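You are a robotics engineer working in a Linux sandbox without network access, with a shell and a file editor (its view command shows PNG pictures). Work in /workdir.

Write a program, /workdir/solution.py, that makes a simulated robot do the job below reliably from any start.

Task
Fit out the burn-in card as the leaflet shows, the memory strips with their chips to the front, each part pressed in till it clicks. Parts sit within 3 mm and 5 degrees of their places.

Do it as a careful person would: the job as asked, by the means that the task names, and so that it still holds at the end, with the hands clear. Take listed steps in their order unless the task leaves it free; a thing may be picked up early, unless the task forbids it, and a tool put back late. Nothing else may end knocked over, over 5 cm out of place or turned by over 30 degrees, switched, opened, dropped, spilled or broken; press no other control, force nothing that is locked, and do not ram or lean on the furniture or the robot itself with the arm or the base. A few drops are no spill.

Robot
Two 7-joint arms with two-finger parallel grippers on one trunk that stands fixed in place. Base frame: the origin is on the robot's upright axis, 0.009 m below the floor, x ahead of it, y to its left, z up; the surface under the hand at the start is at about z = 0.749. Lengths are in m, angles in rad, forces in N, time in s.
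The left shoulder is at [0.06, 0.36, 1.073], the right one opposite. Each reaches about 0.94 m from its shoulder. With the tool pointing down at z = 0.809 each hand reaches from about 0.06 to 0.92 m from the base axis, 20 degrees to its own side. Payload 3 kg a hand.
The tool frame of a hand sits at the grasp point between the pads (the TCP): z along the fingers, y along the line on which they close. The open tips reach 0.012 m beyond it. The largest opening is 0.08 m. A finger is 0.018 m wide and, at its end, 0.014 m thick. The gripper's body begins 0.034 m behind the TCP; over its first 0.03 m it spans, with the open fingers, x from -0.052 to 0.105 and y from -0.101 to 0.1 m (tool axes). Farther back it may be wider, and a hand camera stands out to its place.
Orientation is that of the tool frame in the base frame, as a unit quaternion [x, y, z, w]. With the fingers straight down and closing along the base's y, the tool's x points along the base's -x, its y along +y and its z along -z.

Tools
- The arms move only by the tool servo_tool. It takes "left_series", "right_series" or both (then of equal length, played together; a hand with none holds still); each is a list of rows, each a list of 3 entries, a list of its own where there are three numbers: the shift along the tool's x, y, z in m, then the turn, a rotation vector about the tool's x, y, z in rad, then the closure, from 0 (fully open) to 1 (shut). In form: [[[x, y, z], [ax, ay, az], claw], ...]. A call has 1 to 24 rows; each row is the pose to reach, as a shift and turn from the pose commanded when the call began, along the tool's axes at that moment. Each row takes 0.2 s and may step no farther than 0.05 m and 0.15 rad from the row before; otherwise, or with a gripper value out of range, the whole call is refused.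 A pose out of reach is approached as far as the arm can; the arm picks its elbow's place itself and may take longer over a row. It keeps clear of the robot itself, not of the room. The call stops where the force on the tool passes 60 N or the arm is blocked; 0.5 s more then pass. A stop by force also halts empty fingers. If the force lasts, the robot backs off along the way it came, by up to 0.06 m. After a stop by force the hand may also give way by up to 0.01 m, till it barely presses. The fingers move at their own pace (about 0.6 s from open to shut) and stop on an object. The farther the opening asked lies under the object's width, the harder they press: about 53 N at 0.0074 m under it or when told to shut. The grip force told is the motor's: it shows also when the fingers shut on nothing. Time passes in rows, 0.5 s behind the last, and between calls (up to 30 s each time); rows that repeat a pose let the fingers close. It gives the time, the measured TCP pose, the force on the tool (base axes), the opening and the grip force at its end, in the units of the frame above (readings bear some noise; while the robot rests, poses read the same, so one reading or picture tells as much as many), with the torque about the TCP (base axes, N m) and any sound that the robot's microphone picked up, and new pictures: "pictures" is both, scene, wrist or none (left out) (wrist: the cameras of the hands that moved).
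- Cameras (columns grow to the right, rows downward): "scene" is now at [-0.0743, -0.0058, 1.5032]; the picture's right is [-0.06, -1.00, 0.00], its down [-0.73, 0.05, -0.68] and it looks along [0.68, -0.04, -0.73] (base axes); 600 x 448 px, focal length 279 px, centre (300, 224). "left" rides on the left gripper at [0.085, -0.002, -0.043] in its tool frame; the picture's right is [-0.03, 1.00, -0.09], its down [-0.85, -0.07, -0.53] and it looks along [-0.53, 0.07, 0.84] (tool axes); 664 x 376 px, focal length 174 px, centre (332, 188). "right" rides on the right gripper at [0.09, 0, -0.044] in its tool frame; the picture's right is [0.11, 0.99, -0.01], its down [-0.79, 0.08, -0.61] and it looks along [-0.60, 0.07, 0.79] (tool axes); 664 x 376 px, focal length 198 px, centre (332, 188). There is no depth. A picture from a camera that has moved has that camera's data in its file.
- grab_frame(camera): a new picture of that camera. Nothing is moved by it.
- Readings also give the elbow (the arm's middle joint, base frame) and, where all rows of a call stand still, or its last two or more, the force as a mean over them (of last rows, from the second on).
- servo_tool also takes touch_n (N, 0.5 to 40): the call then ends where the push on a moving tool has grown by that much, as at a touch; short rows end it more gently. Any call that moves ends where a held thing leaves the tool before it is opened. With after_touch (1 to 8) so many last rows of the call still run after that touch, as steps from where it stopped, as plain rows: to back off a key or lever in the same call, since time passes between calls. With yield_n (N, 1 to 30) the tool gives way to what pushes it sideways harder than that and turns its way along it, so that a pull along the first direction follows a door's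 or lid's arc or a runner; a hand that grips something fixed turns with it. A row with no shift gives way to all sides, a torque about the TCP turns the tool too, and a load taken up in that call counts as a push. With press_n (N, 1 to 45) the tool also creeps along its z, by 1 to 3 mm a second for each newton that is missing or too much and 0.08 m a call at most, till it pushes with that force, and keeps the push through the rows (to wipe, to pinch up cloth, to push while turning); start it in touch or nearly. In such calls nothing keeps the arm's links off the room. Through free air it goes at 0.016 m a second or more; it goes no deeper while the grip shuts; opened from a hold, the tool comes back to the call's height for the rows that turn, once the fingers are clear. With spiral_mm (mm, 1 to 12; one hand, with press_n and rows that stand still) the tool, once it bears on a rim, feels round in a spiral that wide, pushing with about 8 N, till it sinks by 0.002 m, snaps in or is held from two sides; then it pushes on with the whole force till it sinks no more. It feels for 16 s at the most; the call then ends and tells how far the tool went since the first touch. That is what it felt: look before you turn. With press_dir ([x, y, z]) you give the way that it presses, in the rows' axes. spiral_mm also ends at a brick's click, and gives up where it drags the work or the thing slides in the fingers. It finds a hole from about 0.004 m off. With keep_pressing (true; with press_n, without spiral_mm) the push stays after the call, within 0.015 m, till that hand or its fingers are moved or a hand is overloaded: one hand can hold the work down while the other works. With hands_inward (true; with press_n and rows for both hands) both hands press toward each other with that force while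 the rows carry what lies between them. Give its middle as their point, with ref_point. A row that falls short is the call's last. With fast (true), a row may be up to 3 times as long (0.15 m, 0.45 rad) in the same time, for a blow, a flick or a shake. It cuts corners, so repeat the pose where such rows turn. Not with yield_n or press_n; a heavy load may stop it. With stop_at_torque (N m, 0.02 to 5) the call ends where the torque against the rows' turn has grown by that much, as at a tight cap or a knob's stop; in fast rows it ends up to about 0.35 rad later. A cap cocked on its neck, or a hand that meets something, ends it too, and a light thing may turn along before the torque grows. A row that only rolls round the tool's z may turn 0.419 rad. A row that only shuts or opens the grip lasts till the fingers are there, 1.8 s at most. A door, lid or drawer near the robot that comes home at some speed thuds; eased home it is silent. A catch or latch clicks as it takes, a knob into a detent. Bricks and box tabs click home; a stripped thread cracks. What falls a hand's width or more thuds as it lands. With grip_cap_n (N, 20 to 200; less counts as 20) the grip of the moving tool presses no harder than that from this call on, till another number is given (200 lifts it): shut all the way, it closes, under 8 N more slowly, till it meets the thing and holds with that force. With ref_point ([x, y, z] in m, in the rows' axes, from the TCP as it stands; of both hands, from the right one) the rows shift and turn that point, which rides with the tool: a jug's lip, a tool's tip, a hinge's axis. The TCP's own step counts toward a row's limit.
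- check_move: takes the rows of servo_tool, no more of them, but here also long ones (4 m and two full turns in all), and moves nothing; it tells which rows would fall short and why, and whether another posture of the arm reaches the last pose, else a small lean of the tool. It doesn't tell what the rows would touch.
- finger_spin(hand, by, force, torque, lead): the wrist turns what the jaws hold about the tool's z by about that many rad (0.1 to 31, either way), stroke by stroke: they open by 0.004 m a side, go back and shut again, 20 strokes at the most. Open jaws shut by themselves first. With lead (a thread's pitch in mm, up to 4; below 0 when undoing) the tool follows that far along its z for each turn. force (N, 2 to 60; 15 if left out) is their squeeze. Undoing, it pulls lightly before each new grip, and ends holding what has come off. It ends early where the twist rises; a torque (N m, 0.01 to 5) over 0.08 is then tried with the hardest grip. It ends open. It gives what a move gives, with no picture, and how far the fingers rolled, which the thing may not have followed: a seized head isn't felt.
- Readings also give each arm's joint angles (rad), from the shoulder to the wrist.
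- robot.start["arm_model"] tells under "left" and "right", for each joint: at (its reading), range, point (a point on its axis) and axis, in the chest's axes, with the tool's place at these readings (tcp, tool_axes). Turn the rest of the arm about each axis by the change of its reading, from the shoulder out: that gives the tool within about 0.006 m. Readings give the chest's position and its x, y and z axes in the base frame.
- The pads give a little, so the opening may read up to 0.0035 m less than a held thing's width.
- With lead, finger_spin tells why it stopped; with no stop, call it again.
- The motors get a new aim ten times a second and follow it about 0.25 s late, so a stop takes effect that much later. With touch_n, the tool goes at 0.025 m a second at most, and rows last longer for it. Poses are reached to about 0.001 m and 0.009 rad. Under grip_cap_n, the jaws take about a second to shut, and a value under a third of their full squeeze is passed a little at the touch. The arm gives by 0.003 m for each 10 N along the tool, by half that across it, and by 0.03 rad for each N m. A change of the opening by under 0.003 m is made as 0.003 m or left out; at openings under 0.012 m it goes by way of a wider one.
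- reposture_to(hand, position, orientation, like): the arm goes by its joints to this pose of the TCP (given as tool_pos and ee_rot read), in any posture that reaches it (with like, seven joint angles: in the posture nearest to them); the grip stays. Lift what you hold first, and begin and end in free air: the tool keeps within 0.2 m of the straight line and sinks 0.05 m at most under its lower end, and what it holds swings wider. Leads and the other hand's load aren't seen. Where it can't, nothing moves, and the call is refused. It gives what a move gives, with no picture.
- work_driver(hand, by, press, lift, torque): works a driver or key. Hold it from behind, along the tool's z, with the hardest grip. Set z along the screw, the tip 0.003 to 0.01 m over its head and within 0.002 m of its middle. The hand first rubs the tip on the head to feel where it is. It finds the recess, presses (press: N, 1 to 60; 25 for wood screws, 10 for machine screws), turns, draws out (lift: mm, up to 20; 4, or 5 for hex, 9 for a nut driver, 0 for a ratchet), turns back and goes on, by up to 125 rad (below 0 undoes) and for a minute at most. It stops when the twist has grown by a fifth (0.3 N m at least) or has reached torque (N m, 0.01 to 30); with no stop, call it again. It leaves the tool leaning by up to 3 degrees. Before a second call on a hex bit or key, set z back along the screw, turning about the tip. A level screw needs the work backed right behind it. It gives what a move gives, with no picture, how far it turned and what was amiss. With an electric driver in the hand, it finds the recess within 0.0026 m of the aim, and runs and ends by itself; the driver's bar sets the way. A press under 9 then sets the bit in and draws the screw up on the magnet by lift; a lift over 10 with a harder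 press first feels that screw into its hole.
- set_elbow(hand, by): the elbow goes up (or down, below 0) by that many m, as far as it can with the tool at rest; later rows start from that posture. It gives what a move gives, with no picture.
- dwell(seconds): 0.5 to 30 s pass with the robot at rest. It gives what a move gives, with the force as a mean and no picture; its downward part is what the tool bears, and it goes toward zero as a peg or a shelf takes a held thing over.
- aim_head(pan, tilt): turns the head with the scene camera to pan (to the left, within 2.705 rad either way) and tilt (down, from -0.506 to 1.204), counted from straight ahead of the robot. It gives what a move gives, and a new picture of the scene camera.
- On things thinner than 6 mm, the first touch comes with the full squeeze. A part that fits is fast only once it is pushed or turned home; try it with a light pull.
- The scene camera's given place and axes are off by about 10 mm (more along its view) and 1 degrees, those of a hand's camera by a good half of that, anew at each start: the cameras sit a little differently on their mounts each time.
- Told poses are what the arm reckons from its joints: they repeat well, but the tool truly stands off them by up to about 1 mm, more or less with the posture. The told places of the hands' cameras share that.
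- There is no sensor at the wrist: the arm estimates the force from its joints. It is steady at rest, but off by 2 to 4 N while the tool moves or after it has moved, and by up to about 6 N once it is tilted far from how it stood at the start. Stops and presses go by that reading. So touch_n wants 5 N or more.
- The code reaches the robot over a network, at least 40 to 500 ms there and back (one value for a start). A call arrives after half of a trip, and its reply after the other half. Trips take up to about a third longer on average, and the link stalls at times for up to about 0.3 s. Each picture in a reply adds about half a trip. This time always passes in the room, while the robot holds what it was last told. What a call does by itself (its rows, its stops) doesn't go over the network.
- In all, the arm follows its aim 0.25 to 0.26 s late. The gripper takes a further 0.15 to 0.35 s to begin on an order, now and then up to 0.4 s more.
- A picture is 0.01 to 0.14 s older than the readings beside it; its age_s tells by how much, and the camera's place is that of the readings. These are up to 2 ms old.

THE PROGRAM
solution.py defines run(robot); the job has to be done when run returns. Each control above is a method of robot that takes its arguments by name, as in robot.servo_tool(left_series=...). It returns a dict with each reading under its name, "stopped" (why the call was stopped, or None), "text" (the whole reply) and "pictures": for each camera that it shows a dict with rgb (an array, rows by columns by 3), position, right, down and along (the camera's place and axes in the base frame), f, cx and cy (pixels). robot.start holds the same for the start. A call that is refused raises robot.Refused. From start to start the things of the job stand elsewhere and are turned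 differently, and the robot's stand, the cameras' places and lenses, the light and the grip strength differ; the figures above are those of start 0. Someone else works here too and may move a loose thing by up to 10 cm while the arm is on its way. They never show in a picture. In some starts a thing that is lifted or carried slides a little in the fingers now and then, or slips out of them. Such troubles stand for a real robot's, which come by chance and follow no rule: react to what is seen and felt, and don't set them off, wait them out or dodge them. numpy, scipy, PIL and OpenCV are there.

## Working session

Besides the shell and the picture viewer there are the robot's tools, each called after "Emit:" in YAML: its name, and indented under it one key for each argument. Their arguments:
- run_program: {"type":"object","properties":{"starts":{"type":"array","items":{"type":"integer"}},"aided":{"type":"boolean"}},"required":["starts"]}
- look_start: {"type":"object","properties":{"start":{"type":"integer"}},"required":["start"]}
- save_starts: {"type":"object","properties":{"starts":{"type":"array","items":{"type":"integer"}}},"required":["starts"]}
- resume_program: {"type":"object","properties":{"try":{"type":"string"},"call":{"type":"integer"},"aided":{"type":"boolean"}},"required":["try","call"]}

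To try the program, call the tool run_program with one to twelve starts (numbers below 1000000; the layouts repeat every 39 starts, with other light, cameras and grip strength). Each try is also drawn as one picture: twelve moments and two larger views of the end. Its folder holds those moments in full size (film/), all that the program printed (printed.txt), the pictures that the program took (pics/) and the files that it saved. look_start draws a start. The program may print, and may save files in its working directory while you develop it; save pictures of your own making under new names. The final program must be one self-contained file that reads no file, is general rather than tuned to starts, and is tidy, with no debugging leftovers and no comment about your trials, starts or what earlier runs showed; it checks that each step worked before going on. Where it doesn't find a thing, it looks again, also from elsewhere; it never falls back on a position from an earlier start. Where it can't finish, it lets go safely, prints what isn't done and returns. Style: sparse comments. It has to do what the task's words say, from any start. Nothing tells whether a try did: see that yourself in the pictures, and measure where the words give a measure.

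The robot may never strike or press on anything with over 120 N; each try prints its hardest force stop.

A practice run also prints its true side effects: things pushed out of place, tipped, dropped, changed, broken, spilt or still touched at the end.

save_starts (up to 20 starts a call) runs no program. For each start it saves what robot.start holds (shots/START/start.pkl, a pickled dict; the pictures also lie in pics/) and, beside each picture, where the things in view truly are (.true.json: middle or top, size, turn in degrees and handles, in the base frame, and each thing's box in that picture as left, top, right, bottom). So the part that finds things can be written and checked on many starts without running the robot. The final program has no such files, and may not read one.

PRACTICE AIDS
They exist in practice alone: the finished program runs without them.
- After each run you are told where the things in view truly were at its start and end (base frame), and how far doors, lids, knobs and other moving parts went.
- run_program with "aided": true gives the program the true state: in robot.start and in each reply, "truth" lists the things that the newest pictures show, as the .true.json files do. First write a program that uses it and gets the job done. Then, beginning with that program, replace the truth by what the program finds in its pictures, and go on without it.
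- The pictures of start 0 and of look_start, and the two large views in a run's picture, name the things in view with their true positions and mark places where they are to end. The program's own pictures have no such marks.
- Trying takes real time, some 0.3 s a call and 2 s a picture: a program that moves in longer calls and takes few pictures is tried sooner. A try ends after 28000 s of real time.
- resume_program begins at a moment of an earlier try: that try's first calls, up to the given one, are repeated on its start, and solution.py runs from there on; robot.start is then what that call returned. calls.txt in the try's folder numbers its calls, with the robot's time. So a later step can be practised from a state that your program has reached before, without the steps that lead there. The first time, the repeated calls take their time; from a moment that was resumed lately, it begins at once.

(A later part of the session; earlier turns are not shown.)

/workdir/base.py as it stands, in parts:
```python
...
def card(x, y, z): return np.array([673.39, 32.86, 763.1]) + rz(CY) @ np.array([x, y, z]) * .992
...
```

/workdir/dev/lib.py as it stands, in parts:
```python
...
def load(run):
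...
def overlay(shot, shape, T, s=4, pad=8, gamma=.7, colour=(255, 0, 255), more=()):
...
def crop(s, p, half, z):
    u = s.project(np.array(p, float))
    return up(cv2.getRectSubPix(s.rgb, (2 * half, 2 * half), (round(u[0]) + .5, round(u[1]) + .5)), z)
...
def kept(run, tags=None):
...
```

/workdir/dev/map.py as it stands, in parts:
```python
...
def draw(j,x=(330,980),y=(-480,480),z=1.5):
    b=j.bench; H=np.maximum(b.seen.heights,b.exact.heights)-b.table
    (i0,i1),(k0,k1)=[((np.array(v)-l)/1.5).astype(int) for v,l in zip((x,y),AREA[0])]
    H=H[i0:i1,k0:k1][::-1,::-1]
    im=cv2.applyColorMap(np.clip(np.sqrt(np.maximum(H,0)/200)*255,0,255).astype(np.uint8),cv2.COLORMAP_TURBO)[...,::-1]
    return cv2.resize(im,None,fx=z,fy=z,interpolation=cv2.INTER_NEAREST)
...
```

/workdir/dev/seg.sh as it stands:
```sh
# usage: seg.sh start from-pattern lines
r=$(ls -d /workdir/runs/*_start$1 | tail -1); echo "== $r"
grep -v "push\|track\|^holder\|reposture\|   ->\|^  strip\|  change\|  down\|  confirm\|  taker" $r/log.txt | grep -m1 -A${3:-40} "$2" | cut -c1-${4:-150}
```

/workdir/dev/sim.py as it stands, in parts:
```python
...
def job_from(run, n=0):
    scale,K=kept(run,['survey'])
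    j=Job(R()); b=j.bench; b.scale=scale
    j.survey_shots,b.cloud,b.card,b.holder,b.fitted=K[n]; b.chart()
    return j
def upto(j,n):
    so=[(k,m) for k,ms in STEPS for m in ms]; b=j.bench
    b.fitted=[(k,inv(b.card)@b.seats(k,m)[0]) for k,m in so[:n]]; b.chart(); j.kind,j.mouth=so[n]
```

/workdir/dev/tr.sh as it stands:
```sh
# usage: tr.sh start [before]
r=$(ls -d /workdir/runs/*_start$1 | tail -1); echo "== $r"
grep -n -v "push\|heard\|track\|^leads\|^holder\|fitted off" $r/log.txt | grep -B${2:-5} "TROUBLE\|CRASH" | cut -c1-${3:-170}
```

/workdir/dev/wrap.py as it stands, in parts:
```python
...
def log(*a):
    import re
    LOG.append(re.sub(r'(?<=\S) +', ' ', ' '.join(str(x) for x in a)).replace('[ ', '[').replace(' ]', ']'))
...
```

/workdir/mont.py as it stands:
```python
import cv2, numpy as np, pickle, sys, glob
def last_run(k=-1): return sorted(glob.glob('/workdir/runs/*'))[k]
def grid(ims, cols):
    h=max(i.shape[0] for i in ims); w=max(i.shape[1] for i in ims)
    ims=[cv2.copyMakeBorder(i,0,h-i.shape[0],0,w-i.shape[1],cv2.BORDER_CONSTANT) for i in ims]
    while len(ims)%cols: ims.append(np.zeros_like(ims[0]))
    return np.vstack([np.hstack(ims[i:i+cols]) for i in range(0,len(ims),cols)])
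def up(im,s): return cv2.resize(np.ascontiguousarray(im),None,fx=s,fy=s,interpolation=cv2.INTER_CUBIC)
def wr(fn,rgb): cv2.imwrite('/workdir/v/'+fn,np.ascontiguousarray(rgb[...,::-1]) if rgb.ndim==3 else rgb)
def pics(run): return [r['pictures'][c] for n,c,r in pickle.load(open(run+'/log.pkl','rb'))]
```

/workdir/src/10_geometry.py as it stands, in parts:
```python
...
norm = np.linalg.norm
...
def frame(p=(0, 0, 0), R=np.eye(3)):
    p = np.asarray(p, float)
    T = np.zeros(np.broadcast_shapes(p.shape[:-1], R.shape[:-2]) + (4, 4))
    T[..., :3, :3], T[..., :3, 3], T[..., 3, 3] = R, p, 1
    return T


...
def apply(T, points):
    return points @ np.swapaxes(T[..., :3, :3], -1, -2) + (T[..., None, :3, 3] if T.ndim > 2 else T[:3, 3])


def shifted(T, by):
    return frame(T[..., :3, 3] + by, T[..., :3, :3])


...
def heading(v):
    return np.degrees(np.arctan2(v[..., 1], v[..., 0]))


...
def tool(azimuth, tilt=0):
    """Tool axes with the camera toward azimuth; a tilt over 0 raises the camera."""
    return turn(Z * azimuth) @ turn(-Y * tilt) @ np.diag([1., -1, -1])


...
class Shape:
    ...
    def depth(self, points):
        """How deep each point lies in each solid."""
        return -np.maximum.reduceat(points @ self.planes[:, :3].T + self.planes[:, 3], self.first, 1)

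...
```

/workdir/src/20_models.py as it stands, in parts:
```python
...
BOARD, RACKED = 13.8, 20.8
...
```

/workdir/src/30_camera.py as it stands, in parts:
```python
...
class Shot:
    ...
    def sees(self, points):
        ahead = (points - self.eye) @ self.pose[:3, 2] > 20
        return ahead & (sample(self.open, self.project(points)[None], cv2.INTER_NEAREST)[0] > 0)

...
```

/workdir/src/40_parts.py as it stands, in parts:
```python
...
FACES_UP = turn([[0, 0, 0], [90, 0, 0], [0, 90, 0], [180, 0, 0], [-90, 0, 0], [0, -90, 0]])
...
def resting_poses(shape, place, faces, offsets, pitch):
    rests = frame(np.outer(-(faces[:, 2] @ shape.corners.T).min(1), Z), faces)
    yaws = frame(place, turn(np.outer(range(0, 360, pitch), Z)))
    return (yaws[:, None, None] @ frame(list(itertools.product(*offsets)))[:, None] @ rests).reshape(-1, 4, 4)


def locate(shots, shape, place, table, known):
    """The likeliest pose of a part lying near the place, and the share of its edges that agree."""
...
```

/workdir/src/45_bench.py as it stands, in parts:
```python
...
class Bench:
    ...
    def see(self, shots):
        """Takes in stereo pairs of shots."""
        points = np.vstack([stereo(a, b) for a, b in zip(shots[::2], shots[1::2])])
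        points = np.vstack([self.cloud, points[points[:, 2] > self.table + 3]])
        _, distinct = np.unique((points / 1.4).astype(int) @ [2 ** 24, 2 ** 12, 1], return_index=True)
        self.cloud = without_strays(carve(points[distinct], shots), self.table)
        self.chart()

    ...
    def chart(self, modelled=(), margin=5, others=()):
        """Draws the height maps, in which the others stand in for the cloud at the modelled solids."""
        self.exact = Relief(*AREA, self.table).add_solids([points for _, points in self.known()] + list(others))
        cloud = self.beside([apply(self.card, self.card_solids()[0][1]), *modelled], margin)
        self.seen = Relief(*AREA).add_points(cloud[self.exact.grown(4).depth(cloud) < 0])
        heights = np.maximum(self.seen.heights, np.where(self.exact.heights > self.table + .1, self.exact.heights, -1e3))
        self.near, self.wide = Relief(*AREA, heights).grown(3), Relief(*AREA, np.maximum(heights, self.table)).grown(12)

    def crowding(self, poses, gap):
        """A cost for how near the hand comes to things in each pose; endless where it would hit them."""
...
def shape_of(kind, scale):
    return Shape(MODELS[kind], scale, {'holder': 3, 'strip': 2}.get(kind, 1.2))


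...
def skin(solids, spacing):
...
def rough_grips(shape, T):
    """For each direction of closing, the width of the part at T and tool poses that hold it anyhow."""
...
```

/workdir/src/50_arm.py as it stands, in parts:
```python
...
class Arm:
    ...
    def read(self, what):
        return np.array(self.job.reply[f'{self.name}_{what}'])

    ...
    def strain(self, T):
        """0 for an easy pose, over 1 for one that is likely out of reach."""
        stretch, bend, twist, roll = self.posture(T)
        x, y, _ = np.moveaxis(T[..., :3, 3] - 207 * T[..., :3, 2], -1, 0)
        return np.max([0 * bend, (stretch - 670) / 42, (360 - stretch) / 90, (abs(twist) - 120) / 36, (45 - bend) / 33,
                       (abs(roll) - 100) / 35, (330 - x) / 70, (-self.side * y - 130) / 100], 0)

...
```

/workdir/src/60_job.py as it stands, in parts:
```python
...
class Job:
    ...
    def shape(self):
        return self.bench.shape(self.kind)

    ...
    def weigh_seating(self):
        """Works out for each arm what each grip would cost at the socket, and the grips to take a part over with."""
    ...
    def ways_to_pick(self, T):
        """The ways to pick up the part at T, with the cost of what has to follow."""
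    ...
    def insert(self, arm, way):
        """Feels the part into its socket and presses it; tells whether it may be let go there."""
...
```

```bash
cd /workdir && bash dev/seg.sh 8 "^fuse" 60
```

```text
== /workdir/runs/023_start8
fuse (83, 22, 7.8) t 691.5
leads [([493.0, -21.0], 0.76), ([675.0, -276.0], 0.72), ([496.0, -109.0], 0.33), ([755.0, -208.0], 0.51), ([431.0, 54.0], 0.44)]
  locate [493.37 -21.08 742.62] 0.68 off [0.7 0.3 -0.9] yaw -1 tilt 87/77
  pick right 9.9 w 18 tilt 7 grip [0. 10.94 -6.66] off [0.7 0.3 -0.9] yaw -1 tilt 87/77
  closed 18.0 16.5 28.6 [0.8 0.9 -0.6]
  seat cost [inf inf]
  meeting [0. 0. 55.] [5.0, None, None, 3.6, None, None] [0. -6.16 11.91] [0. 0.17 -0.98]
  offer right [-1.8 -0.2 2.1 -0.3 11.3 0.4] 0.79 off [0.1 -0.9 0.1] yaw 1 tilt 41/44
  closed 18.0 17.8 28.6 [-3.3 1.1 1.8]
  seat cost [1.73 1.85]
  touch (0, 0) [0.6 -0.7 6.9 -0.1 0. -0.3] [-1.1 0.8 2.2] off [0.7 0. -5.7] yaw 0 tilt 3/0
  touch (0, -1.2) [-0.2 -0.6 6.9 -0.2 -0.6 -0.2] [0.9 1.3 1.9] off [0.3 -0.1 -5.8] yaw 0 tilt 2/1
  touch (0, 1.2) [0.6 -0.6 6.9 -0.3 -0.1 -0.3] [0.4 0.6 0.8] off [0.6 -0.1 -5.7] yaw 0 tilt 2/0
  touch (1.2, 0) [0.5 -1.2 9.3 0.2 -0.1 -0.2] [1.1 -0.4 0.3] off [0.7 -0.6 -5.1] yaw 0 tilt 2/0
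  touch (-1.2, 0) [0.4 -0.1 6.9 -0.4 0. -0.2] [-0.5 -0.7 2.4] off [0.9 -0.6 -5.7] yaw 0 tilt 2/0
  touch (0, 0) [0.7 -0.5 6.9 -0.4 0. -0.2] [-1. -0.1 1.6] off [0.6 -0.2 -5.7] yaw 0 tilt 2/0
  held left [-1.3 -0.5 5.3 0.1 -1. 1.] 0.51 off [0.7 -1.9 1.] yaw 1 tilt 73/71
  seat cost [2.54 2.51]
  lost at [604. -39. 842.]
TROUBLE it slipped out of the fingers
fuse (83, 22, 7.8) t 885.4
  locate [604.66 -35.17 755.51] 0.57 off [-0.5 -1.4 -0.3] yaw -2 tilt 87/87
  pick left 13.5 w 18 tilt 3 grip [0. 10. 8.] off [-0.5 -1.4 -0.3] yaw -2 tilt 87/87
TROUBLE something is in the way of the fingers
fuse (83, 22, 7.8) t 949.0
  locate [604.9 -36.91 757.05] 0.53 off [-0.5 0.1 -1.3] yaw 3 tilt 87/77
  pick left 14.8 w 18 tilt 23 grip [0. 9.61 8.46] off [-0.5 0.1 -1.3] yaw 3 tilt 87/77
TROUBLE something is in the way of the fingers
fuse (83, 22, 7.8) t 1009.1
  locate [604.65 -36.21 757.04] 0.53 off [-0.4 -0.5 -1.3] yaw 0 tilt 87/77
  pick right 16.2 w 18 tilt 7 grip [0. 7.1 13.23] off [-0.4 -0.5 -1.3] yaw 0 tilt 87/77
TROUBLE something is in the way of the fingers
fuse (83, -5, 7.8) t 1058.2
  locate [603.44 -36.34 757.] 0.53 off [0.7 -1.2 -1.3] yaw -4 tilt 87/77
  pick left 13.2 w 18 tilt 3 grip [0. 8.11 11.58] off [0.7 -1.2 -1.3] yaw -4 tilt 87/77
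TROUBLE something is in the way of the fingers
fuse (83, -5, 7.8) t 1108.2
  locate [604.45 -37.35 757.17] 0.5 off [-0.4 -0.5 -0.8] yaw -4 tilt 87/65
  locate [674.85 -276.05 742.08] 0.74 off [0.1 -0.4 -0.6] yaw 0 tilt 87/82
  pick right 9.5 w 18 tilt 8 grip [0. -11.2 -10.] off [0.1 -0.4 -0.6] yaw 0 tilt 87/82
  closed 18.0 16.5 29.2 [0.3 -1.5 -0.2]
  seat cost [inf inf]
  meeting [0. 0. 55.] [2.7, 1.5, None, 2.7, 1.5, None] [0. 0. 11.2] [0. 0. -1.]
  heard thud
  lost at [648. -247. 806.]
TROUBLE it slipped out of the fingers
fuse (83, -5, 7.8) t 1182.7
  locate [658.29 -233.87 753.23] 0.09 off [-72.4 -1.3 -14.1] yaw 27 tilt 87/124
  locate [758.8 -207.51 757.06] 0.49 off [-170.3 -30.2 -12.9] yaw -4 tilt 87/15
  locate [431.61 53.43 757.9] 0.36 off [170.6 -95.9 -5.] yaw -73 tilt 87/130
  locate [497.73 -112.28 770.24] 0.0 off [106.9 72. -13.2] yaw -47 tilt 87/53
  locate [503.59 -22.44 768.13] 0.0 off [100.9 -17.4 -11.] yaw -44 tilt 87/50
  locate [665.51 -270.56 765.65] 0.0 off [-79. 34.5 -21.8] yaw 67 tilt 87/32
TROUBLE it wasn't found where a hand can take it
fuse (83, -5, 7.8) t 1342.1
leads [([589.0, -239.0], 0.68), ([605.0, -37.0], 0.68), ([428.0, 51.0], 0.46), ([754.0, -209.0], 0.52), ([773.0, -53.0], 0.26)]
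  locate [588.77 -239.22 741.53] 0.67 off [0.1 -1. -0.4] yaw -1 tilt 87/87
  pick right 12.7 w 18 tilt 13 grip [0. -10.54 2.2] off [0.1 -1. -0.4] yaw -1 tilt 87/87
  closed 18.0 17.5 28.9 [-0.1 -0.8 -0.4]
  seat cost [inf inf]
  offers [None, None, None, None, None, None] 0
```

```bash
cd /workdir && grep -A45 "lost at" runs/023_start8/log.txt | grep "down\|confirm" | head -8; grep -A22 "^sink" runs/023_start6/log.txt | grep push; cat > /tmp/t.py <<'E'
import sys; sys.path.insert(0,'/workdir/dev')
from lib import *
scale,K=kept(8,['confirm'])
ims=[]
for shots,kind,T in K[6:9]:
    ims.append(overlay(shots[0],shape_of(kind,scale),T,3,60))
scale,K=kept(6,['survey'])
p=np.array([372,-37,754.])
for s in sorted(K[-1][0][::2],key=lambda s:norm(s.eye-p))[:4]:
    if s.sees(p[None])[0]: ims.append(crop(s,p,50,4)); print(s.eye)
wr('a.png',grid(ims,3))
E
python3 /tmp/t.py
```

```text
  confirm [-0.23 -0.49 0.06 0.01] 0.42
  down True 7.0 [-1.4 -0.3 0.6]
  confirm [-0.32 -0.44 0.05 -0.13] 0.65
  down True 7.3 [-0.5 -0.2 -0.4]
  confirm [-0.55 -0.82 -0.04 0.24] 0.47
  down True 3.3 [-0.1 0. -0.3]
  confirm [-0.15 -0.4 0.04 -0.09] 0.47
  down True 5.5 [-0.2 -0.7 0.6]
   push [1.5 0.5 6.] [-2. -2. 11.] 2.0
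   push [2.6 1.3 9.5] [-2. -1. 16.] 1.0
   push [3.6 2.1 11.5] [-2. -0. 20.] -2.8
[ 389.75 -113.33  972.37]
[ 549.01 -101.39  972.48]
[374.32 151.6  976.78]
```

View /workdir/v/a.png

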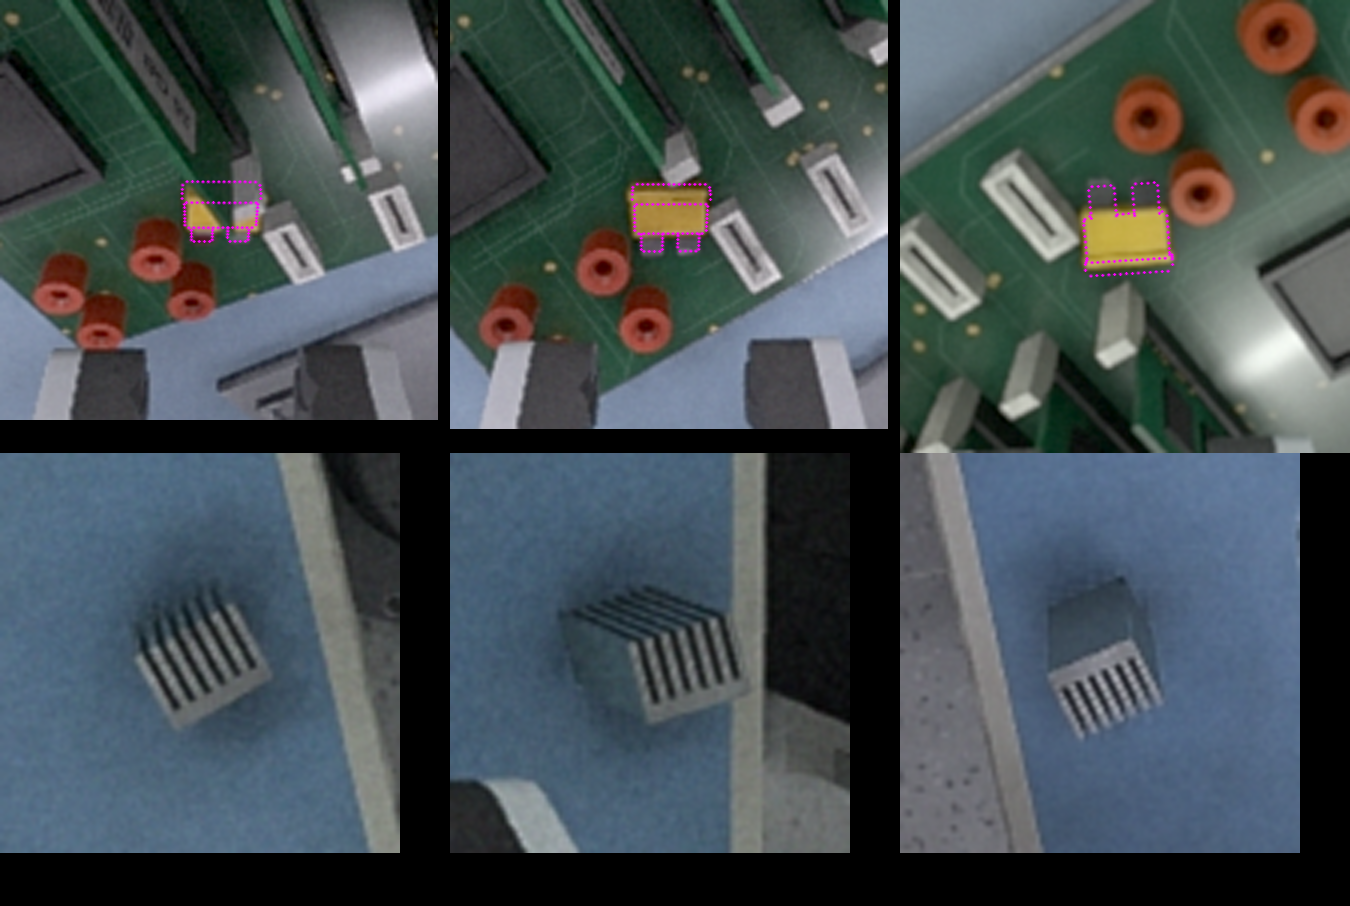

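```bash
cd /workdir && for s in 9 11 7; do bash dev/tr.sh $s 3 130 | grep -v "reposture\|   ->\|^--\|  strip"; done
```

```text
== /workdir/runs/023_start9
11:  pick left 5.7 w 2 tilt 10 grip [-0.96 0. 5.42] off [0.7 -1.2 -0.1] yaw -1 tilt 2/0
12:  confirm [-0.15 -0.52 -0.03 -0.07] 0.41
13:  down False 3.0 [0.3 0.5 -1.2]
14:TROUBLE something is in the way of the fingers
43:  seat cost [0.7]
46:  touch (0, 0) [0.7 0.3 10.5 -0.1 0.1 -0.2] [-1.2 0.1 -1.3] off [0.2 -0.9 -5.2] yaw -0 tilt 5/0
47:  lost at [601. 24. 842.]
48:TROUBLE it slipped out of the fingers
189:  lost at [669. -27. 829.]
190:TROUBLE it slipped out of the fingers
197:  locate [491.35 -66.39 744.88] 0.37 off [93.6 71. -12.4] yaw 25 tilt 87/117
198:  locate [735.12 -235.73 754.84] 0.02 off [6.7 204.4 4.8] yaw -3 tilt 0/37
199:  locate [585.57 -274.06 746.76] 0.0 off [-5.7 278.4 -10.1] yaw 41 tilt 87/39
200:TROUBLE it wasn't found where a hand can take it
260:  touch (-1.2, 0) [0.7 2. 9.8 -0.4 -0.2 -0.2] [1.1 0.1 -1.8] off [-0.7 0.1 -5.6] yaw -0 tilt 3/0
261:  touch (0, 0) [1.1 0.3 9.7 0.1 -0.4 -0.1] [1. 0.1 -2.3] off [-0.2 -0.3 -5.5] yaw -0 tilt 4/0
263:  lost at [523. -4. 851.]
264:TROUBLE it slipped out of the fingers
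268:  locate [847.57 26.27 746.01] 0.21 off [-216.5 78.3 15.1] yaw -23 tilt 0/57
269:  locate [488.3 -55.71 768.4] 0.02 off [-31.9 206. -23.1] yaw 70 tilt 92/100
270:  locate [660.82 -179.54 745.02] 0.21 off [-31.6 280.9 13.8] yaw 4 tilt 0/92
271:TROUBLE it wasn't found where a hand can take it
305:  closed 28.1 27.7 26.2 [0.2 1.3 -0.3]
306:  seat cost [3.87 2.62]
307:  lost at [816. -142. 800.]
308:TROUBLE it slipped out of the fingers
311:  locate [635.36 105.45 757.76] 0.37 off [214.6 -189.5 -11.8] yaw -3 tilt 164/90
312:  locate [740.15 -178.7 751.36] 0.15 off [109.9 94.7 -5.4] yaw -87 tilt 164/95
313:  locate [868.15 -203.63 775.71] 0.06 off [-18.2 119.6 -29.7] yaw -4 tilt 164/154
314:TROUBLE it wasn't found where a hand can take it
315:sink (24, -52, 5.9) t 2284.7
318:  locate [672.64 241.06 760.73] 0.25 off [177.4 -325.1 -14.7] yaw 73 tilt 164/20
319:  locate [634.37 105.09 757.9] 0.35 off [215.6 -189.1 -11.9] yaw -3 tilt 164/90
320:TROUBLE it wasn't found where a hand can take it
321:sink (24, -52, 5.9) t 2424.2
324:  locate [687.83 196.03 758.57] 0.22 off [162.2 -280. -12.6] yaw 78 tilt 164/16
325:TROUBLE it wasn't found where a hand can take it
357:  locate [659.06 -216.62 749.51] 0.03 off [22.9 178.3 7.9] yaw -55 tilt 0/123
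358:TROUBLE it wasn't found where a hand can take it
359:link (77, -64, 9.5) t 2810.3
362:  locate [849.85 22.42 737.28] 0.68 off [-1.1 -1.3 -0.3] yaw -0 tilt 90/90
363:  no way 0 []
364:TROUBLE it wasn't found where a hand can take it
365:link (77, -64, 9.5) t 2924.2
368:  locate [849.36 22.02 737.1] 0.8 off [-0.6 -0.9 -0.1] yaw -1 tilt 90/90
369:  no way 0 []
370:TROUBLE it wasn't found where a hand can take it
376:  locate [848.99 21.8 737.41] 0.76 off [-0.2 -0.7 -0.4] yaw -1 tilt 90/90
377:  no way 0 []
378:TROUBLE it wasn't found where a hand can take it
== /workdir/runs/023_start11
105:  confirm [-0.6 -0.28 0.04 0.29] 0.94
106:  down True -3.0 [-3.6 1.2 3.2]
107:  closed 23.0 17.5 48.2 [-2.7 1.8 0.5]
108:TROUBLE it has to be laid in the open first
115:  seat cost [inf inf]
116:  meeting [0. 0. 70.] [3.3, 1.9, None, 3.3, 1.9, None] [0. 0. 12.8] [0. 0. -1.]
117:  lost at [528. -10. 821.]
118:TROUBLE it slipped out of the fingers
152:  seat cost [inf inf]
153:  meeting [0. 0. 55.] [3.6, None, None, 3.6, None, None] [0. 2.22 12.61] [0. -0.17 -0.98]
154:  lost at [572. -77. 815.]
155:TROUBLE it slipped out of the fingers
161:  locate [460.02 -18.02 771.65] 0.0 off [151.7 -142.5 -18.7] yaw -83 tilt 87/55
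162:  locate [524.5 -34.34 768.98] 0.0 off [82.4 -126.6 -15.3] yaw -43 tilt 87/38
163:  locate [821.06 -283.49 771.28] 0.0 off [-75.8 222.9 4.5] yaw -70 tilt 0/57
164:TROUBLE it wasn't found where a hand can take it
== /workdir/runs/023_start7
72:  confirm [0.76 -0.16 0.03 -0.12] 0.74
73:  down False 0.0 [-0.3 -2.9 1.5]
74:  closed 30.2 26.6 59.5 [0.2 -2.1 2.1]
75:TROUBLE it has to be laid in the open first
143:  locate [849.87 154.06 737.97] 0.73 off [0.1 -0.6 -0.3] yaw -1 tilt 87/77
144:  pick left 14.1 w 17 tilt 17 grip [0. -11.7 2.14] off [0.1 -0.6 -0.3] yaw -1 tilt 87/77
145:  confirm [0. 0. 0. 0.] 0.0
146:TROUBLE it was moved
149:  locate [541.41 -19.95 747.51] 0.41 off [178.5 -12.7 11.7] yaw 54 tilt 0/87
150:  locate [791.11 304.48 756.77] 0.33 off [32.3 -75.2 -20.2] yaw -48 tilt 87/98
151:  locate [497.17 -153. 765.54] 0.0 off [218.2 118.9 -3.8] yaw 70 tilt 0/30
152:TROUBLE it wasn't found where a hand can take it
160:  closed 17.4 16.5 58.8 [-1.2 -1. 0.9]
161:  seat cost [inf inf]
162:  offers [None, None, None, None, None, None] 0
163:TROUBLE it can't be fitted as it is held
```

```bash
cd /workdir && cat > dev/held.py <<'E'
import pickle,glob,sys,numpy as np
for r in sys.argv[1:]:
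    Q=pickle.load(open(r+'/q.pkl','rb')); L=open(r+'/log.txt').read().split('\n')
    t=np.array([q[2] for q in Q]); n=np.array([q[1] for q in Q])
    at=lambda i: t[max(np.searchsorted(n,i,'right')-1,0)]
    out=[];t0=None;tot=0
    for i,l in enumerate(L):
        if l.startswith('  closed') and t0 is None: t0=at(i); ev=''
        elif t0 is not None:
            for k,c in (('  seat cost','s'),('  meeting','m'),('  offer ','o'),('  closed','c'),('  track','t'),('  touch','x'),('  held','h')):
                if l.startswith(k): ev+=f'{c}{at(i)-t0:.0f}'
            if l.startswith(('  pressed True','  lost','TROUBLE')):
                out.append(ev+('P' if 'pressed' in l else 'L' if 'lost' in l else 'T')+f'{at(i)-t0:.0f}'); tot+=at(i)-t0; t0=None
    print(r,round(tot),' '.join(out))
E
python3 dev/held.py runs/023_start{6,9,10}
```

```text
runs/023_start6 490 s6t10t13x24P27 s6t10t13x23P28 s6t10t13x20P23 s6t10t13x24P30 s2m2o14c21s24t38t42x48P55 T2 s2m2o15c20s24t36t40x46P51 T2 s2m2o16c23s26t39t43x49P51 s2t6t10x16P19 T2 s2t5t8x15P18 s2t6t10x17L40 s2m2o20c26s29t42t46x53P55 s2m2o17c24s27L39 s2m2o16c22s25t37t40x48P50
runs/023_start9 795 s6t11t14x25P32 s6t10t14x24L33 s2m2o21c27s30t41t44x55P65 s6t11t14x26P36 s2m2o15c23s26t34t38x48P58 s2m2o16c23s27t40t44x56x66x76x86x96x106h137s137t150t154x160P167 s2m2o20c26s29t44t48x59x66P71 s2m2o14c21s24L35 s2m2o15c21s24t38t42x50P54 s2t5t9x17P28 s6t11t15x25x35x44x53x62x70L83 s2m2o17c24s27t41t45x57P68 s2L5 s2m2o17c23s26t40t43x51P60
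runs/023_start10 596 s6t12t15x28P34 s6t12t16x27P33 s7t12t16x30P35 s6t12t16x28P37 T2 s2m2o19c27s31t47t51x59P69 s2m2o17s20m20o38c46s50t64t68x80P86 s2m2o22c30s34t52t56x63P66 s2t8t12x26P32 s2t6t11x24P28 s2t6t11x18P24 s2m2o23c31s34t50t55x70P76 s2m2o21c29s33t49t54x69P74
```

```bash
cd /workdir && cat > /tmp/t.py <<'E'
import sys; sys.path.insert(0,'/workdir/dev')
from lib import *
scale,K=kept(9,['look'])
for shots,kind,place,table,known in K[::-1]:
    if kind=='link' and norm(place[:2]-[849,22])<20: break
ims=[s.rgb for s in shots[::2]]
ims.append(cv2.resize(cv2.imread(sorted(glob.glob('runs/023_start9/pics/000_scene.png'))[0])[100:330,100:506,::-1],(664,376)))
wr('a.png',grid(ims,2))
E
python3 /tmp/t.py; cat dev/map.py; cat dev/sim.py | head -50
```

```text
from sim import *
def draw(j,x=(330,980),y=(-480,480),z=1.5):
    b=j.bench; H=np.maximum(b.seen.heights,b.exact.heights)-b.table
    (i0,i1),(k0,k1)=[((np.array(v)-l)/1.5).astype(int) for v,l in zip((x,y),AREA[0])]
    H=H[i0:i1,k0:k1][::-1,::-1]
    im=cv2.applyColorMap(np.clip(np.sqrt(np.maximum(H,0)/200)*255,0,255).astype(np.uint8),cv2.COLORMAP_TURBO)[...,::-1]
    return cv2.resize(im,None,fx=z,fy=z,interpolation=cv2.INTER_NEAREST)
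if __name__=='__main__':
    wr('a.png',grid([draw(job_from(int(s),-1),z=1.2) for s in sys.argv[1:]],2))
from lib import *
import lib
lib.log=log=lambda *a: print(*a)
lib.keep=lambda *a: None
lib.off=lambda *a: ''
class R:
    start={f'{n}_{k}':v for n in('left','right') for k,v in dict(tool_pos=[.4,0,1.],ee_rot=[0,1,0,0],opening=.08).items()}
def job_from(run, n=0):
    scale,K=kept(run,['survey'])
    j=Job(R()); b=j.bench; b.scale=scale
    j.survey_shots,b.cloud,b.card,b.holder,b.fitted=K[n]; b.chart()
    return j
def upto(j,n):
    so=[(k,m) for k,ms in STEPS for m in ms]; b=j.bench
    b.fitted=[(k,inv(b.card)@b.seats(k,m)[0]) for k,m in so[:n]]; b.chart(); j.kind,j.mouth=so[n]
```

View /workdir/v/a.png

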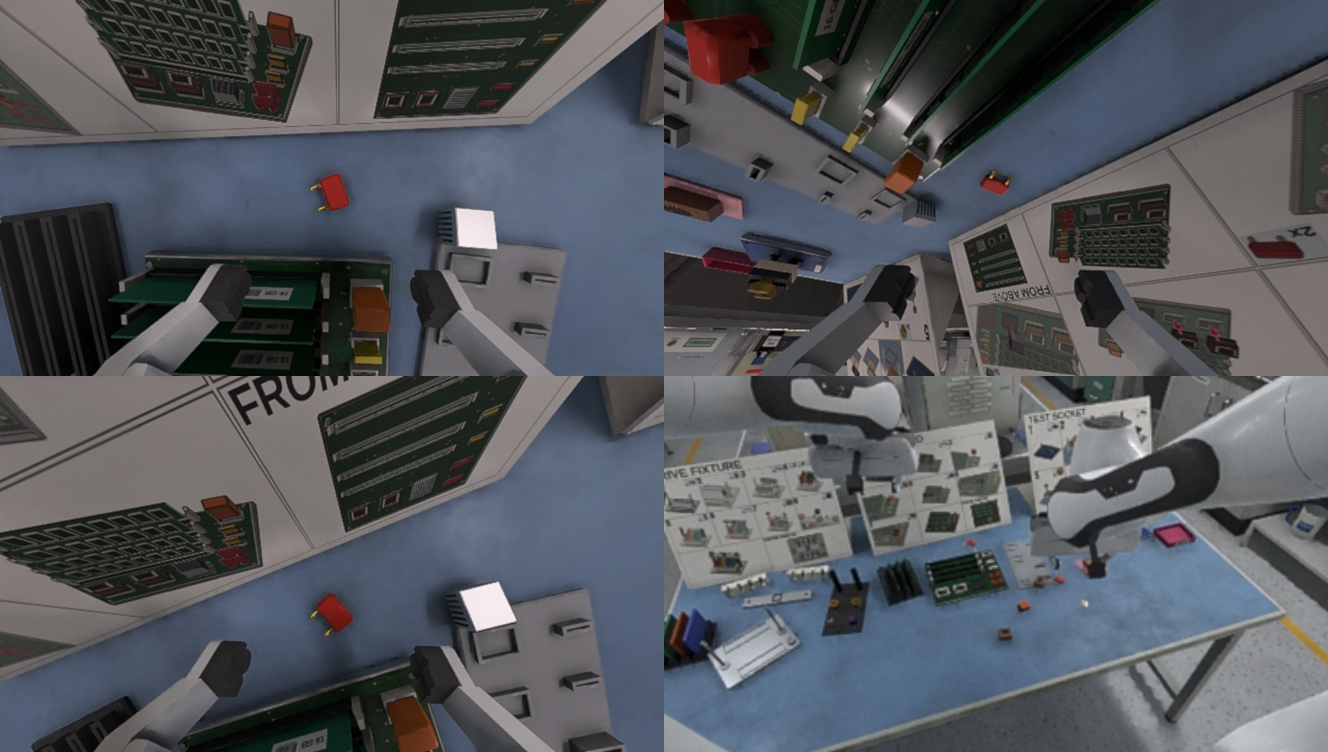

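```bash
cd /workdir && cat src/38_room.py | sed -n 1,78p; cat > /tmp/t.py <<'E'
import sys; sys.path.insert(0,'/workdir/dev')
from map import *
j=job_from(9,-1); b=j.bench; b.table=b.card[2,3]-BOARD*b.scale; j.kind,j.mouth='link',(77,-64,9.5); b.chart()
scale,K=kept(9,['look'])
for shots,kind,place,table,known in K[::-1]:
    if kind=='link' and norm(place[:2]-[849,22])<20: break
b.see(shots)
T,s=locate(shots,j.shape,place,table,known); print(T,s)
b.chart([apply(T,j.shape.corners)],5)
for width,poses in rough_grips(j.shape,T):
    st=np.minimum(*[np.maximum(a.strain(poses),a.strain(shifted(poses,50*Z))) for a in j.arms])
    cr=b.crowding(shifted(poses,.8*Z),width+7)
    print(round(heading(poses[20,:3,0])),st.reshape(6,-1).min(1).round(1),cr.reshape(6,-1).min(1).round(1))
wr('a.png',draw(j,(600,1050),(-250,300),2))
E
python3 /tmp/t.py
```

```text
# ---------------------------------------------------------------- what is in the way

def stereo(a, b):
    """Points seen in two shots, the second from a little to the right of the first."""
    right = unit(b.eye - a.eye)
    down = unit(np.cross(a.pose[:3, 2], right))
    height, width = a.open.shape
    lens = np.array([[a.f, 0, width / 2 + 80], [0, a.f, height / 2], [0, 0, 1]])
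    rays = np.array([right, down, np.cross(right, down)]).T @ inv(lens)
    images, masks, slopes = [], [], []
    for shot in (a, b):
        image = np.dstack([cv2.GaussianBlur(np.sqrt(shot.rgb * 255.).astype(np.uint8), (0, 0), .6), shot.open])
        image = cv2.warpPerspective(image, shot.matrix[:, :3] @ rays, (width + 80, height),
                                    flags=cv2.INTER_CUBIC | cv2.WARP_INVERSE_MAP, borderMode=cv2.BORDER_REPLICATE)
        images.append(image[..., :3].copy())
        masks.append(image[..., 3].copy())
        slopes.append(cv2.Sobel(images[-1], cv2.CV_32F, 1, 0))
    matcher = cv2.StereoSGBM_create(0, 80, 5, 600, 4800, 1, 31, 10, 40, 2, cv2.STEREO_SGBM_MODE_HH)
    shift = matcher.compute(*images) / 16
    v, u = np.indices(shift.shape)
    partner = np.dstack([u - shift, v])
    p, q = slopes[0], sample(slopes[1], partner)
    pq, pp, qq = (cv2.blur(product.sum(2), (5, 5)) for product in (p * q, p * p, q * q))
    good = (shift > a.f / 10) & (masks[0] * sample(masks[1], partner) > 0) & (pq > .6 * np.sqrt((pp + 150) * (qq + 150)))
    return a.eye + np.dstack([u, v, good])[good] @ rays.T * a.f * norm(b.eye - a.eye) / shift[good, None]


def carve(points, shots):
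    """Drops the points through which a shot sees the mat."""
    for shot in shots:
        u, v = np.clip(shot.project(points) + .5, 0, np.subtract(shot.bare.shape[::-1], 1)).astype(int).T
        points = points[shot.bare[v, u] == 0]
    return points


def without_strays(points, table):
    """Drops small clusters that hang in the air."""
    cells = ((points - points.min(0)) / 8).astype(int)
    filled = np.zeros(cells.max(0) + 1, bool)
    filled[tuple(cells.T)] = True
    clusters = ndimage.label(filled, np.ones((3, 3, 3)))[0][tuple(cells.T)]
    return points[np.bincount(clusters, np.where(points[:, 2] < table + 30, 200, 1))[clusters] >= 200]


class Relief:
    """A height map."""

    def __init__(self, low, high, cell, heights=-1e3):
        self.low, self.high, self.cell = np.array(low), np.array(high), cell
        self.heights = np.full(((self.high - self.low) / cell).astype(int), heights, np.float32)

    def cells(self, points):
        return tuple(np.clip(((points[..., k] - self.low[k]) / self.cell + .5).astype(int), 0, size - 1)
                     for k, size in enumerate(self.heights.shape))

    def add_points(self, points):
        np.maximum.at(self.heights, self.cells(points), points[:, 2].astype(np.float32))
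        return self

    def add_solids(self, solids):
        for points in solids:
            window = tuple(slice(k.min(), k.max() + 1) for k in self.cells(points))
            planes = ConvexHull(points).equations
            side = (np.dstack(np.mgrid[window]) * self.cell + self.low) @ planes[:, :2].T + planes[:, 3] - .3
            up = planes[:, 2] > .01
            top = (-side[..., up] / planes[up, 2]).min(2)
            top[(side + top[..., None] * planes[:, 2]).max(2) > .01] = -1e3
            self.heights[window] = np.maximum(self.heights[window], top)
        return self

    def grown(self, margin):
        disc = cv2.getStructuringElement(cv2.MORPH_ELLIPSE, (2 * round(margin / self.cell) + 1,) * 2)
        return Relief(self.low, self.high, self.cell, cv2.dilate(self.heights, disc) + margin)

    def depth(self, points):
        return self.heights[self.cells(points)] - points[..., 2]
[[  0.81   0.     0.58 848.99]
 [  0.58  -0.    -0.81  21.8 ]
 [ -0.     1.    -0.   737.41]
 [  0.     0.     0.     1.  ]] 0.7553342816500711
0 [4.5 3.4 2.4 1.4 0.7 0.8] [inf inf inf inf inf inf]
15 [4.2 3.3 2.4 1.5 1.  0.8] [inf inf inf inf inf inf]
30 [3.8 3.1 2.4 1.7 1.  1.1] [inf inf inf inf inf inf]
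45 [3.4 2.9 2.4 1.8 1.3 1.5] [inf inf inf inf inf inf]
60 [2.9 2.6 2.5 1.9 1.5 1.1] [inf inf inf inf inf inf]
75 [2.4 2.4 2.5 2.1 1.6 1.4] [inf inf inf inf inf inf]
90 [1.9 2.2 2.5 2.5 2.2 2.1] [inf inf inf inf inf inf]
105 [1.5 1.9 2.5 2.8 2.8 2.9] [inf inf inf inf inf inf]
120 [1.2 1.7 2.5 3.2 3.4 3.8] [inf inf inf inf inf inf]
135 [1.  1.6 2.5 3.5 4.  4.7] [inf inf inf inf inf inf]
150 [0.8 1.5 2.5 3.7 4.6 5.5] [inf inf inf inf inf inf]
165 [0.8 1.5 2.4 3.8 5.1 6.3] [inf inf inf inf inf inf]
180 [0.9 1.6 2.4 3.7 5.  6.4] [inf inf inf inf inf inf]
-165 [1.1 1.7 2.4 3.5 4.7 5.9] [inf inf 0.7 inf inf inf]
-150 [1.2 1.9 2.4 3.3 4.2 5.2] [inf inf 1.3 inf inf inf]
-135 [1.3 2.  2.4 3.  3.6 4.3] [inf inf inf inf inf inf]
-120 [1.5 2.1 2.5 2.7 3.  3.5] [inf inf inf inf inf inf]
-105 [1.8 2.3 2.5 2.4 2.4 2.6] [inf inf inf inf inf inf]
-90 [2.3 2.5 2.5 2.1 1.9 1.8] [inf inf inf inf inf inf]
-75 [2.8 2.8 2.5 1.8 1.4 1.2] [inf inf inf inf inf inf]
-60 [3.3 3.1 2.5 1.6 1.3 0.8] [inf inf inf inf inf inf]
-45 [3.8 3.3 2.5 1.4 1.5 1.3] [inf inf inf inf inf inf]
-30 [4.3 3.5 2.5 1.3 0.8 1.1] [inf inf inf inf inf inf]
-15 [4.6 3.5 2.4 1.3 0.7 1.1] [inf inf inf inf inf inf]
```

View /workdir/v/a.png

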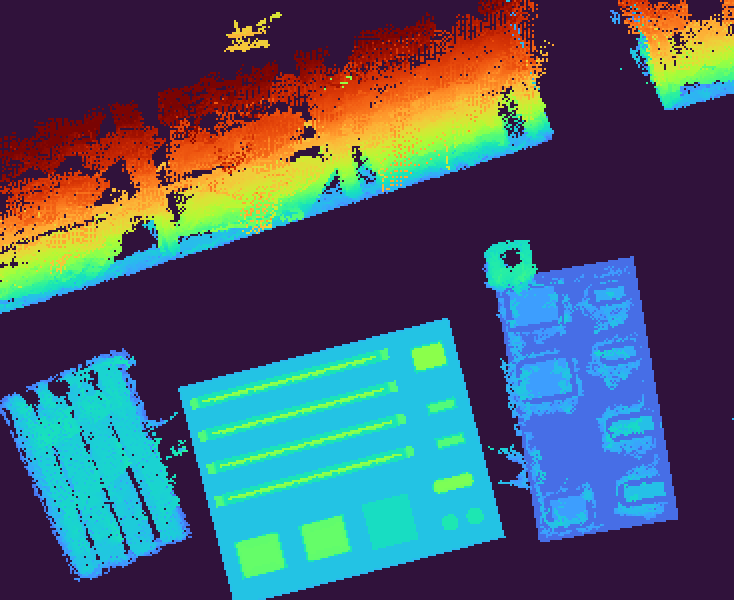

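```bash
cd /workdir && grep -l "spiral" runs/*/calls.txt runs/*/log.txt runs/*/printed.txt 2>/dev/null | head; grep -h -i "spiral\|felt round\|since the first touch" runs/*/log.txt runs/*/printed.txt | cut -c1-260 | head -8; python3 - <<'E'
import re,glob,collections
D=collections.defaultdict(list)
for f in sorted(glob.glob('runs/02[0-9]*/log.txt')):
    kind=None;seq=[]
    for l in open(f):
        m=re.match(r'(\w+) \(.*\) t ',l)
        if m: kind=m[1]
        m=re.match(r'  touch \(.*?\) \[(.*?)\] \[(.*?)\]',l)
        if m: seq.append(m[1].split()[2])
        elif seq and l.startswith(('  pressed','  held','  lost','TROUBLE')):
            D[kind].append('/'.join(seq)+('' if 'pressed True' in l else '!')); seq=[]
for k,v in D.items(): print(k,' '.join(v))
E
```

```text
runs/005_start0/printed.txt
runs/007_start0/printed.txt
spiral left 76.5 at [708.7 102.7 825.5] err [0.3 1.4 0.1] [ 0.4  0.3 -2.2] F [-3.5, -2.5, 6.3] op 0.0 53.6 ['left_mean force: [-1.87, -0.44, 5.4]', 'right_mean force: [2.16, -1.48, 1.2]', 'the left tool went since the first touch: [0.0, 0.0015, 0.0004]', 'stop
spiral left 77.4 at [698.2  53.1 798.2] err [  2.2  -1.1 -10.3] [-0.2  0.  -0.2] F [0.0, 0.6, 2.9] op 0.0014 53.2 ['the left tool went since the first touch: [0.0017, -0.0008, -0.0102]', 'stopped in row 4 (left hand): it sank and bears again, or is held from t
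strip 2.4 2.6 3. 7.9/7.8/1.2 23.2/23./23.1/23.2/23.! 40.8/39.3/39.8/39.7/40.! 40.7/39.5/39.9/39.7/39.6! 40./39.2/40.1/39./39.1! 40.7/40./40.2/39.2/38.8! 41.3/40./40.6/39.7/39.5! 1.5 0.9 2.1 1.3 8.4/8.1/7.3/7.6/8.4! 7.5/8.6/7.7/7.6/8.! 7.6/7.5/6.8/7.5/7.4! 7.4/7.6/7.5/7.1/7.6! 8.8/9./7.7/7.7/7.5! 7.5/6.4/7.8/8.8/7.3! 7.7/7.4/7.1/8.5/7.2! 7.4/6.2/6.9/7.6/7.! 8./6.6/7.3/6.5/7.1! 8.2/6.7/7.3/8.7/5.6! 8./7.7/6.9/8./6.! 5.4 3.8 3.9 1. 7.6 7.2 7.2 7.3 4. 14.6! 4.2 5.4 9.3 5.8 6.1 6.7 6.5 4.9 8. 4.3 5.5 2.6 3.1 4.5 2.3 3.3 5.6 3.8 3.9 0.9 1.1 0.7 1.2 5.5 5.3 5.4 5.6 5.4 10.5! 6.8 5.3 7.
relay 3.6 14.8/8.2/8.5/7.6/8.7! 9./8.9/8.7/8.7/8.3! 1.6 5./5.6/5.8/6.2/2.2 3.9 5.4/5.6/5.3/2.9 3.! 1. 2.3 3.8 3.4 1.5 0.1 4.2/1.1 3.6 7.3/7.6/6.9/7.6/7.5/7.3! 1.4
fuse 1.6 2.3 5.7/6.7/2.8 6.3/6.8/2.5 0.1 1.5 1.7 1.8 2.2 6.6/5.9/7.4/6.5/6.4/3.7 7.6/6.8/1.8! 6.2/1.8 2.6 5.8/2.9 6.9/3.8 3. 1.8 1.6 4.6 5./4.9/4.2 1.4 4.2 1.5! 4.7/1.6 4.2 6.9/6.9/6.9/9.3/6.9/6.9! 6./2.8 3.2
flash 1.1 4.4 4.4 2.7 1.7 4.8/5.8/1.9 3.8 3.5 5.4/1.5 3.7 4. 4.1 1.2 0.5 3.8 4.2 3.6 2.1 6.1/3.4 0.6 1.6 1.6 1.3 1.3 9.8/6.8/10.3/9.6/9.8/9.7! 4.1
sink 0.1 0.5 0.4 1.8 2.5/1.3 0.6 1.4 3.1/3.1/3./3.1/3./3.1! 1.6 2.1! -0.7
link 0.7 5.9 1.8 2.3 8.5/6.5 9.3/3.6 8.4/9.3/1.3 1.6 7.1 3.6 7.5/1.2 4.2 5. 6.8 1.9 3.8 6.8 5.4 2.6 7.7 2.2 3.1 1.4 1.3 0.9
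```

```bash
cd /workdir && cat > /tmp/t.py <<'E'
import sys; sys.path.insert(0,'/workdir/dev')
from map import *
j=job_from(8,0); b=j.bench; b.table=b.card[2,3]-BOARD*b.scale
rng=np.random.default_rng(0)
def tips(gap,m): 
    xs=np.linspace(-9-m,9+m,9); ys=np.linspace(-2,14+m,8)
    return np.array([(x,s*(gap/2+y),z) for x in xs for y in ys for s in (-1,1) for z in ((12,8,4,0) if abs(x)>9 else (12,))])
for n,kind in ((5,'fuse'),(6,'fuse'),(11,'link')):
    upto(j,n); sk=skin([p for _,p in j.shape.solids],1.5); res=[]
    while len(res)<60:
        p=apply(b.card,np.r_[np.array(j.mouth[:2])+rng.normal(0,28,2),0])
        T=resting_poses(j.shape,p,FACES_UP[1:2],([0],[0],[0]),1)[rng.integers(360)]
        d=b.exact.depth(apply(T,sk)).max()
        if abs(d)>.3 or b.exact.depth(p)<-1: continue
        c=apply(T,j.shape.corners)-T[:3,3]; r=[]
        for step,xs,slack in ((15,(-6,0,6),7),(5,range(-10,11,2),7),(5,range(-10,11,2),2)):
            ok=0
            for az in range(0,180,step):
                turns=np.array([tool(az,t) for t in (-24,0,24)]); span=c@turns[0,:,1]
                mid=T[:3,3]+turns[0,:,1]*(span.min()+span.max())/2
                P=(frame(mid,turns)[:,None]@frame([(x,0,-11) for x in xs])).reshape(-1,4,4)
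                pts=apply(P,tips(np.ptp(span)+slack,.6)); pts[...,2]+=(T[2,3]-1-pts[...,2].min(1))[:,None]+(3 if kind=='link' else 0)
                ok+=(b.exact.depth(pts).max(1)<0).sum()
            r.append(ok>0)
        res.append(r)
    print(kind,np.mean(res,0))
E
python3 /tmp/t.py
```

```text
fuse [0.72 0.95 0.93]
fuse [0.7  0.98 0.98]
link [1. 1. 1.]
```

```bash
cd /workdir && cat > dev/faces.py <<'E'
import sys; sys.path.insert(0,'/workdir/dev')
from map import *
j=job_from(10,0); b=j.bench; b.table=b.card[2,3]-BOARD*b.scale
b.cloud=b.cloud[norm((b.cloud-j.station)[:,:2],axis=1)>170]
for n in (3,4,6,8,9,11):
    upto(j,n); j.weigh_seating()
    for f in (1,2,3):
        if j.kind=='strip' and f>1 or j.kind=='fuse' and f==2: continue
        out=[]
        for T in resting_poses(j.shape,j.station,FACES_UP[f:f+1],([0],[0],[0]),100)[:3]:
            t=time.time(); ways=j.ways_to_pick(T); w=min(ways,key=lambda w:w.cost)
            out.append(f"{w.cost:.1f}{'R'*w.rough} w{w.width:.0f} z{w.grip[2,2]:.2f} {time.time()-t:.0f}s")
        print(j.kind,f,' | '.join(out))
E
python3 dev/faces.py
```

```text
strip 1 6.9 w30 z0.00 0s | 7.0 w30 z0.00 0s | 6.0 w30 z0.00 0s
relay 1 6.0 w23 z0.17 1s | 5.9 w23 z0.00 1s | 5.7 w23 z0.17 1s
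relay 2 5.9 w16 z-0.17 1s | 5.9 w16 z-0.17 1s | 5.3 w16 z0.17 1s
relay 3 8.5 w23 z0.64 1s | 8.0 w23 z0.77 1s | 8.1 w23 z0.77 1s
fuse 1 9.7 w18 z0.00 0s | 8.4 w18 z0.00 0s | 8.4 w18 z0.00 0s
fuse 3 9.9 w18 z0.77 1s | 9.8 w18 z0.87 1s | 9.5 w18 z0.87 1s
flash 1 7.2 w31 z0.34 0s | 7.5 w31 z0.34 1s | 7.5 w31 z0.34 0s
flash 2 7.2 w27 z-0.17 2s | 7.2 w27 z-0.17 1s | 6.6 w27 z0.17 1s
flash 3 9.3 w27 z0.77 0s | 9.3 w27 z0.77 0s | 9.3 w27 z0.77 0s
sink 1 6.4 w28 z0.34 2s | 6.5 w28 z0.00 3s | 6.3 w28 z0.17 2s
sink 2 6.2 w28 z-0.17 2s | 6.1 w28 z0.17 2s | 6.2 w28 z0.17 2s
sink 3 7.8 w28 z0.77 1s | 7.8 w28 z0.77 1s | 7.8 w28 z0.77 1s
link 1 7.6 w29 z0.17 1s | 7.3 w29 z-0.17 1s | 7.4 w29 z-0.17 1s
link 2 7.4 w9 z0.00 1s | 7.4 w9 z0.00 1s | 7.2 w9 z0.00 1s
link 3 8.5 w9 z0.77 2s | 8.3 w9 z0.77 1s | 8.3 w9 z0.77 1s
```

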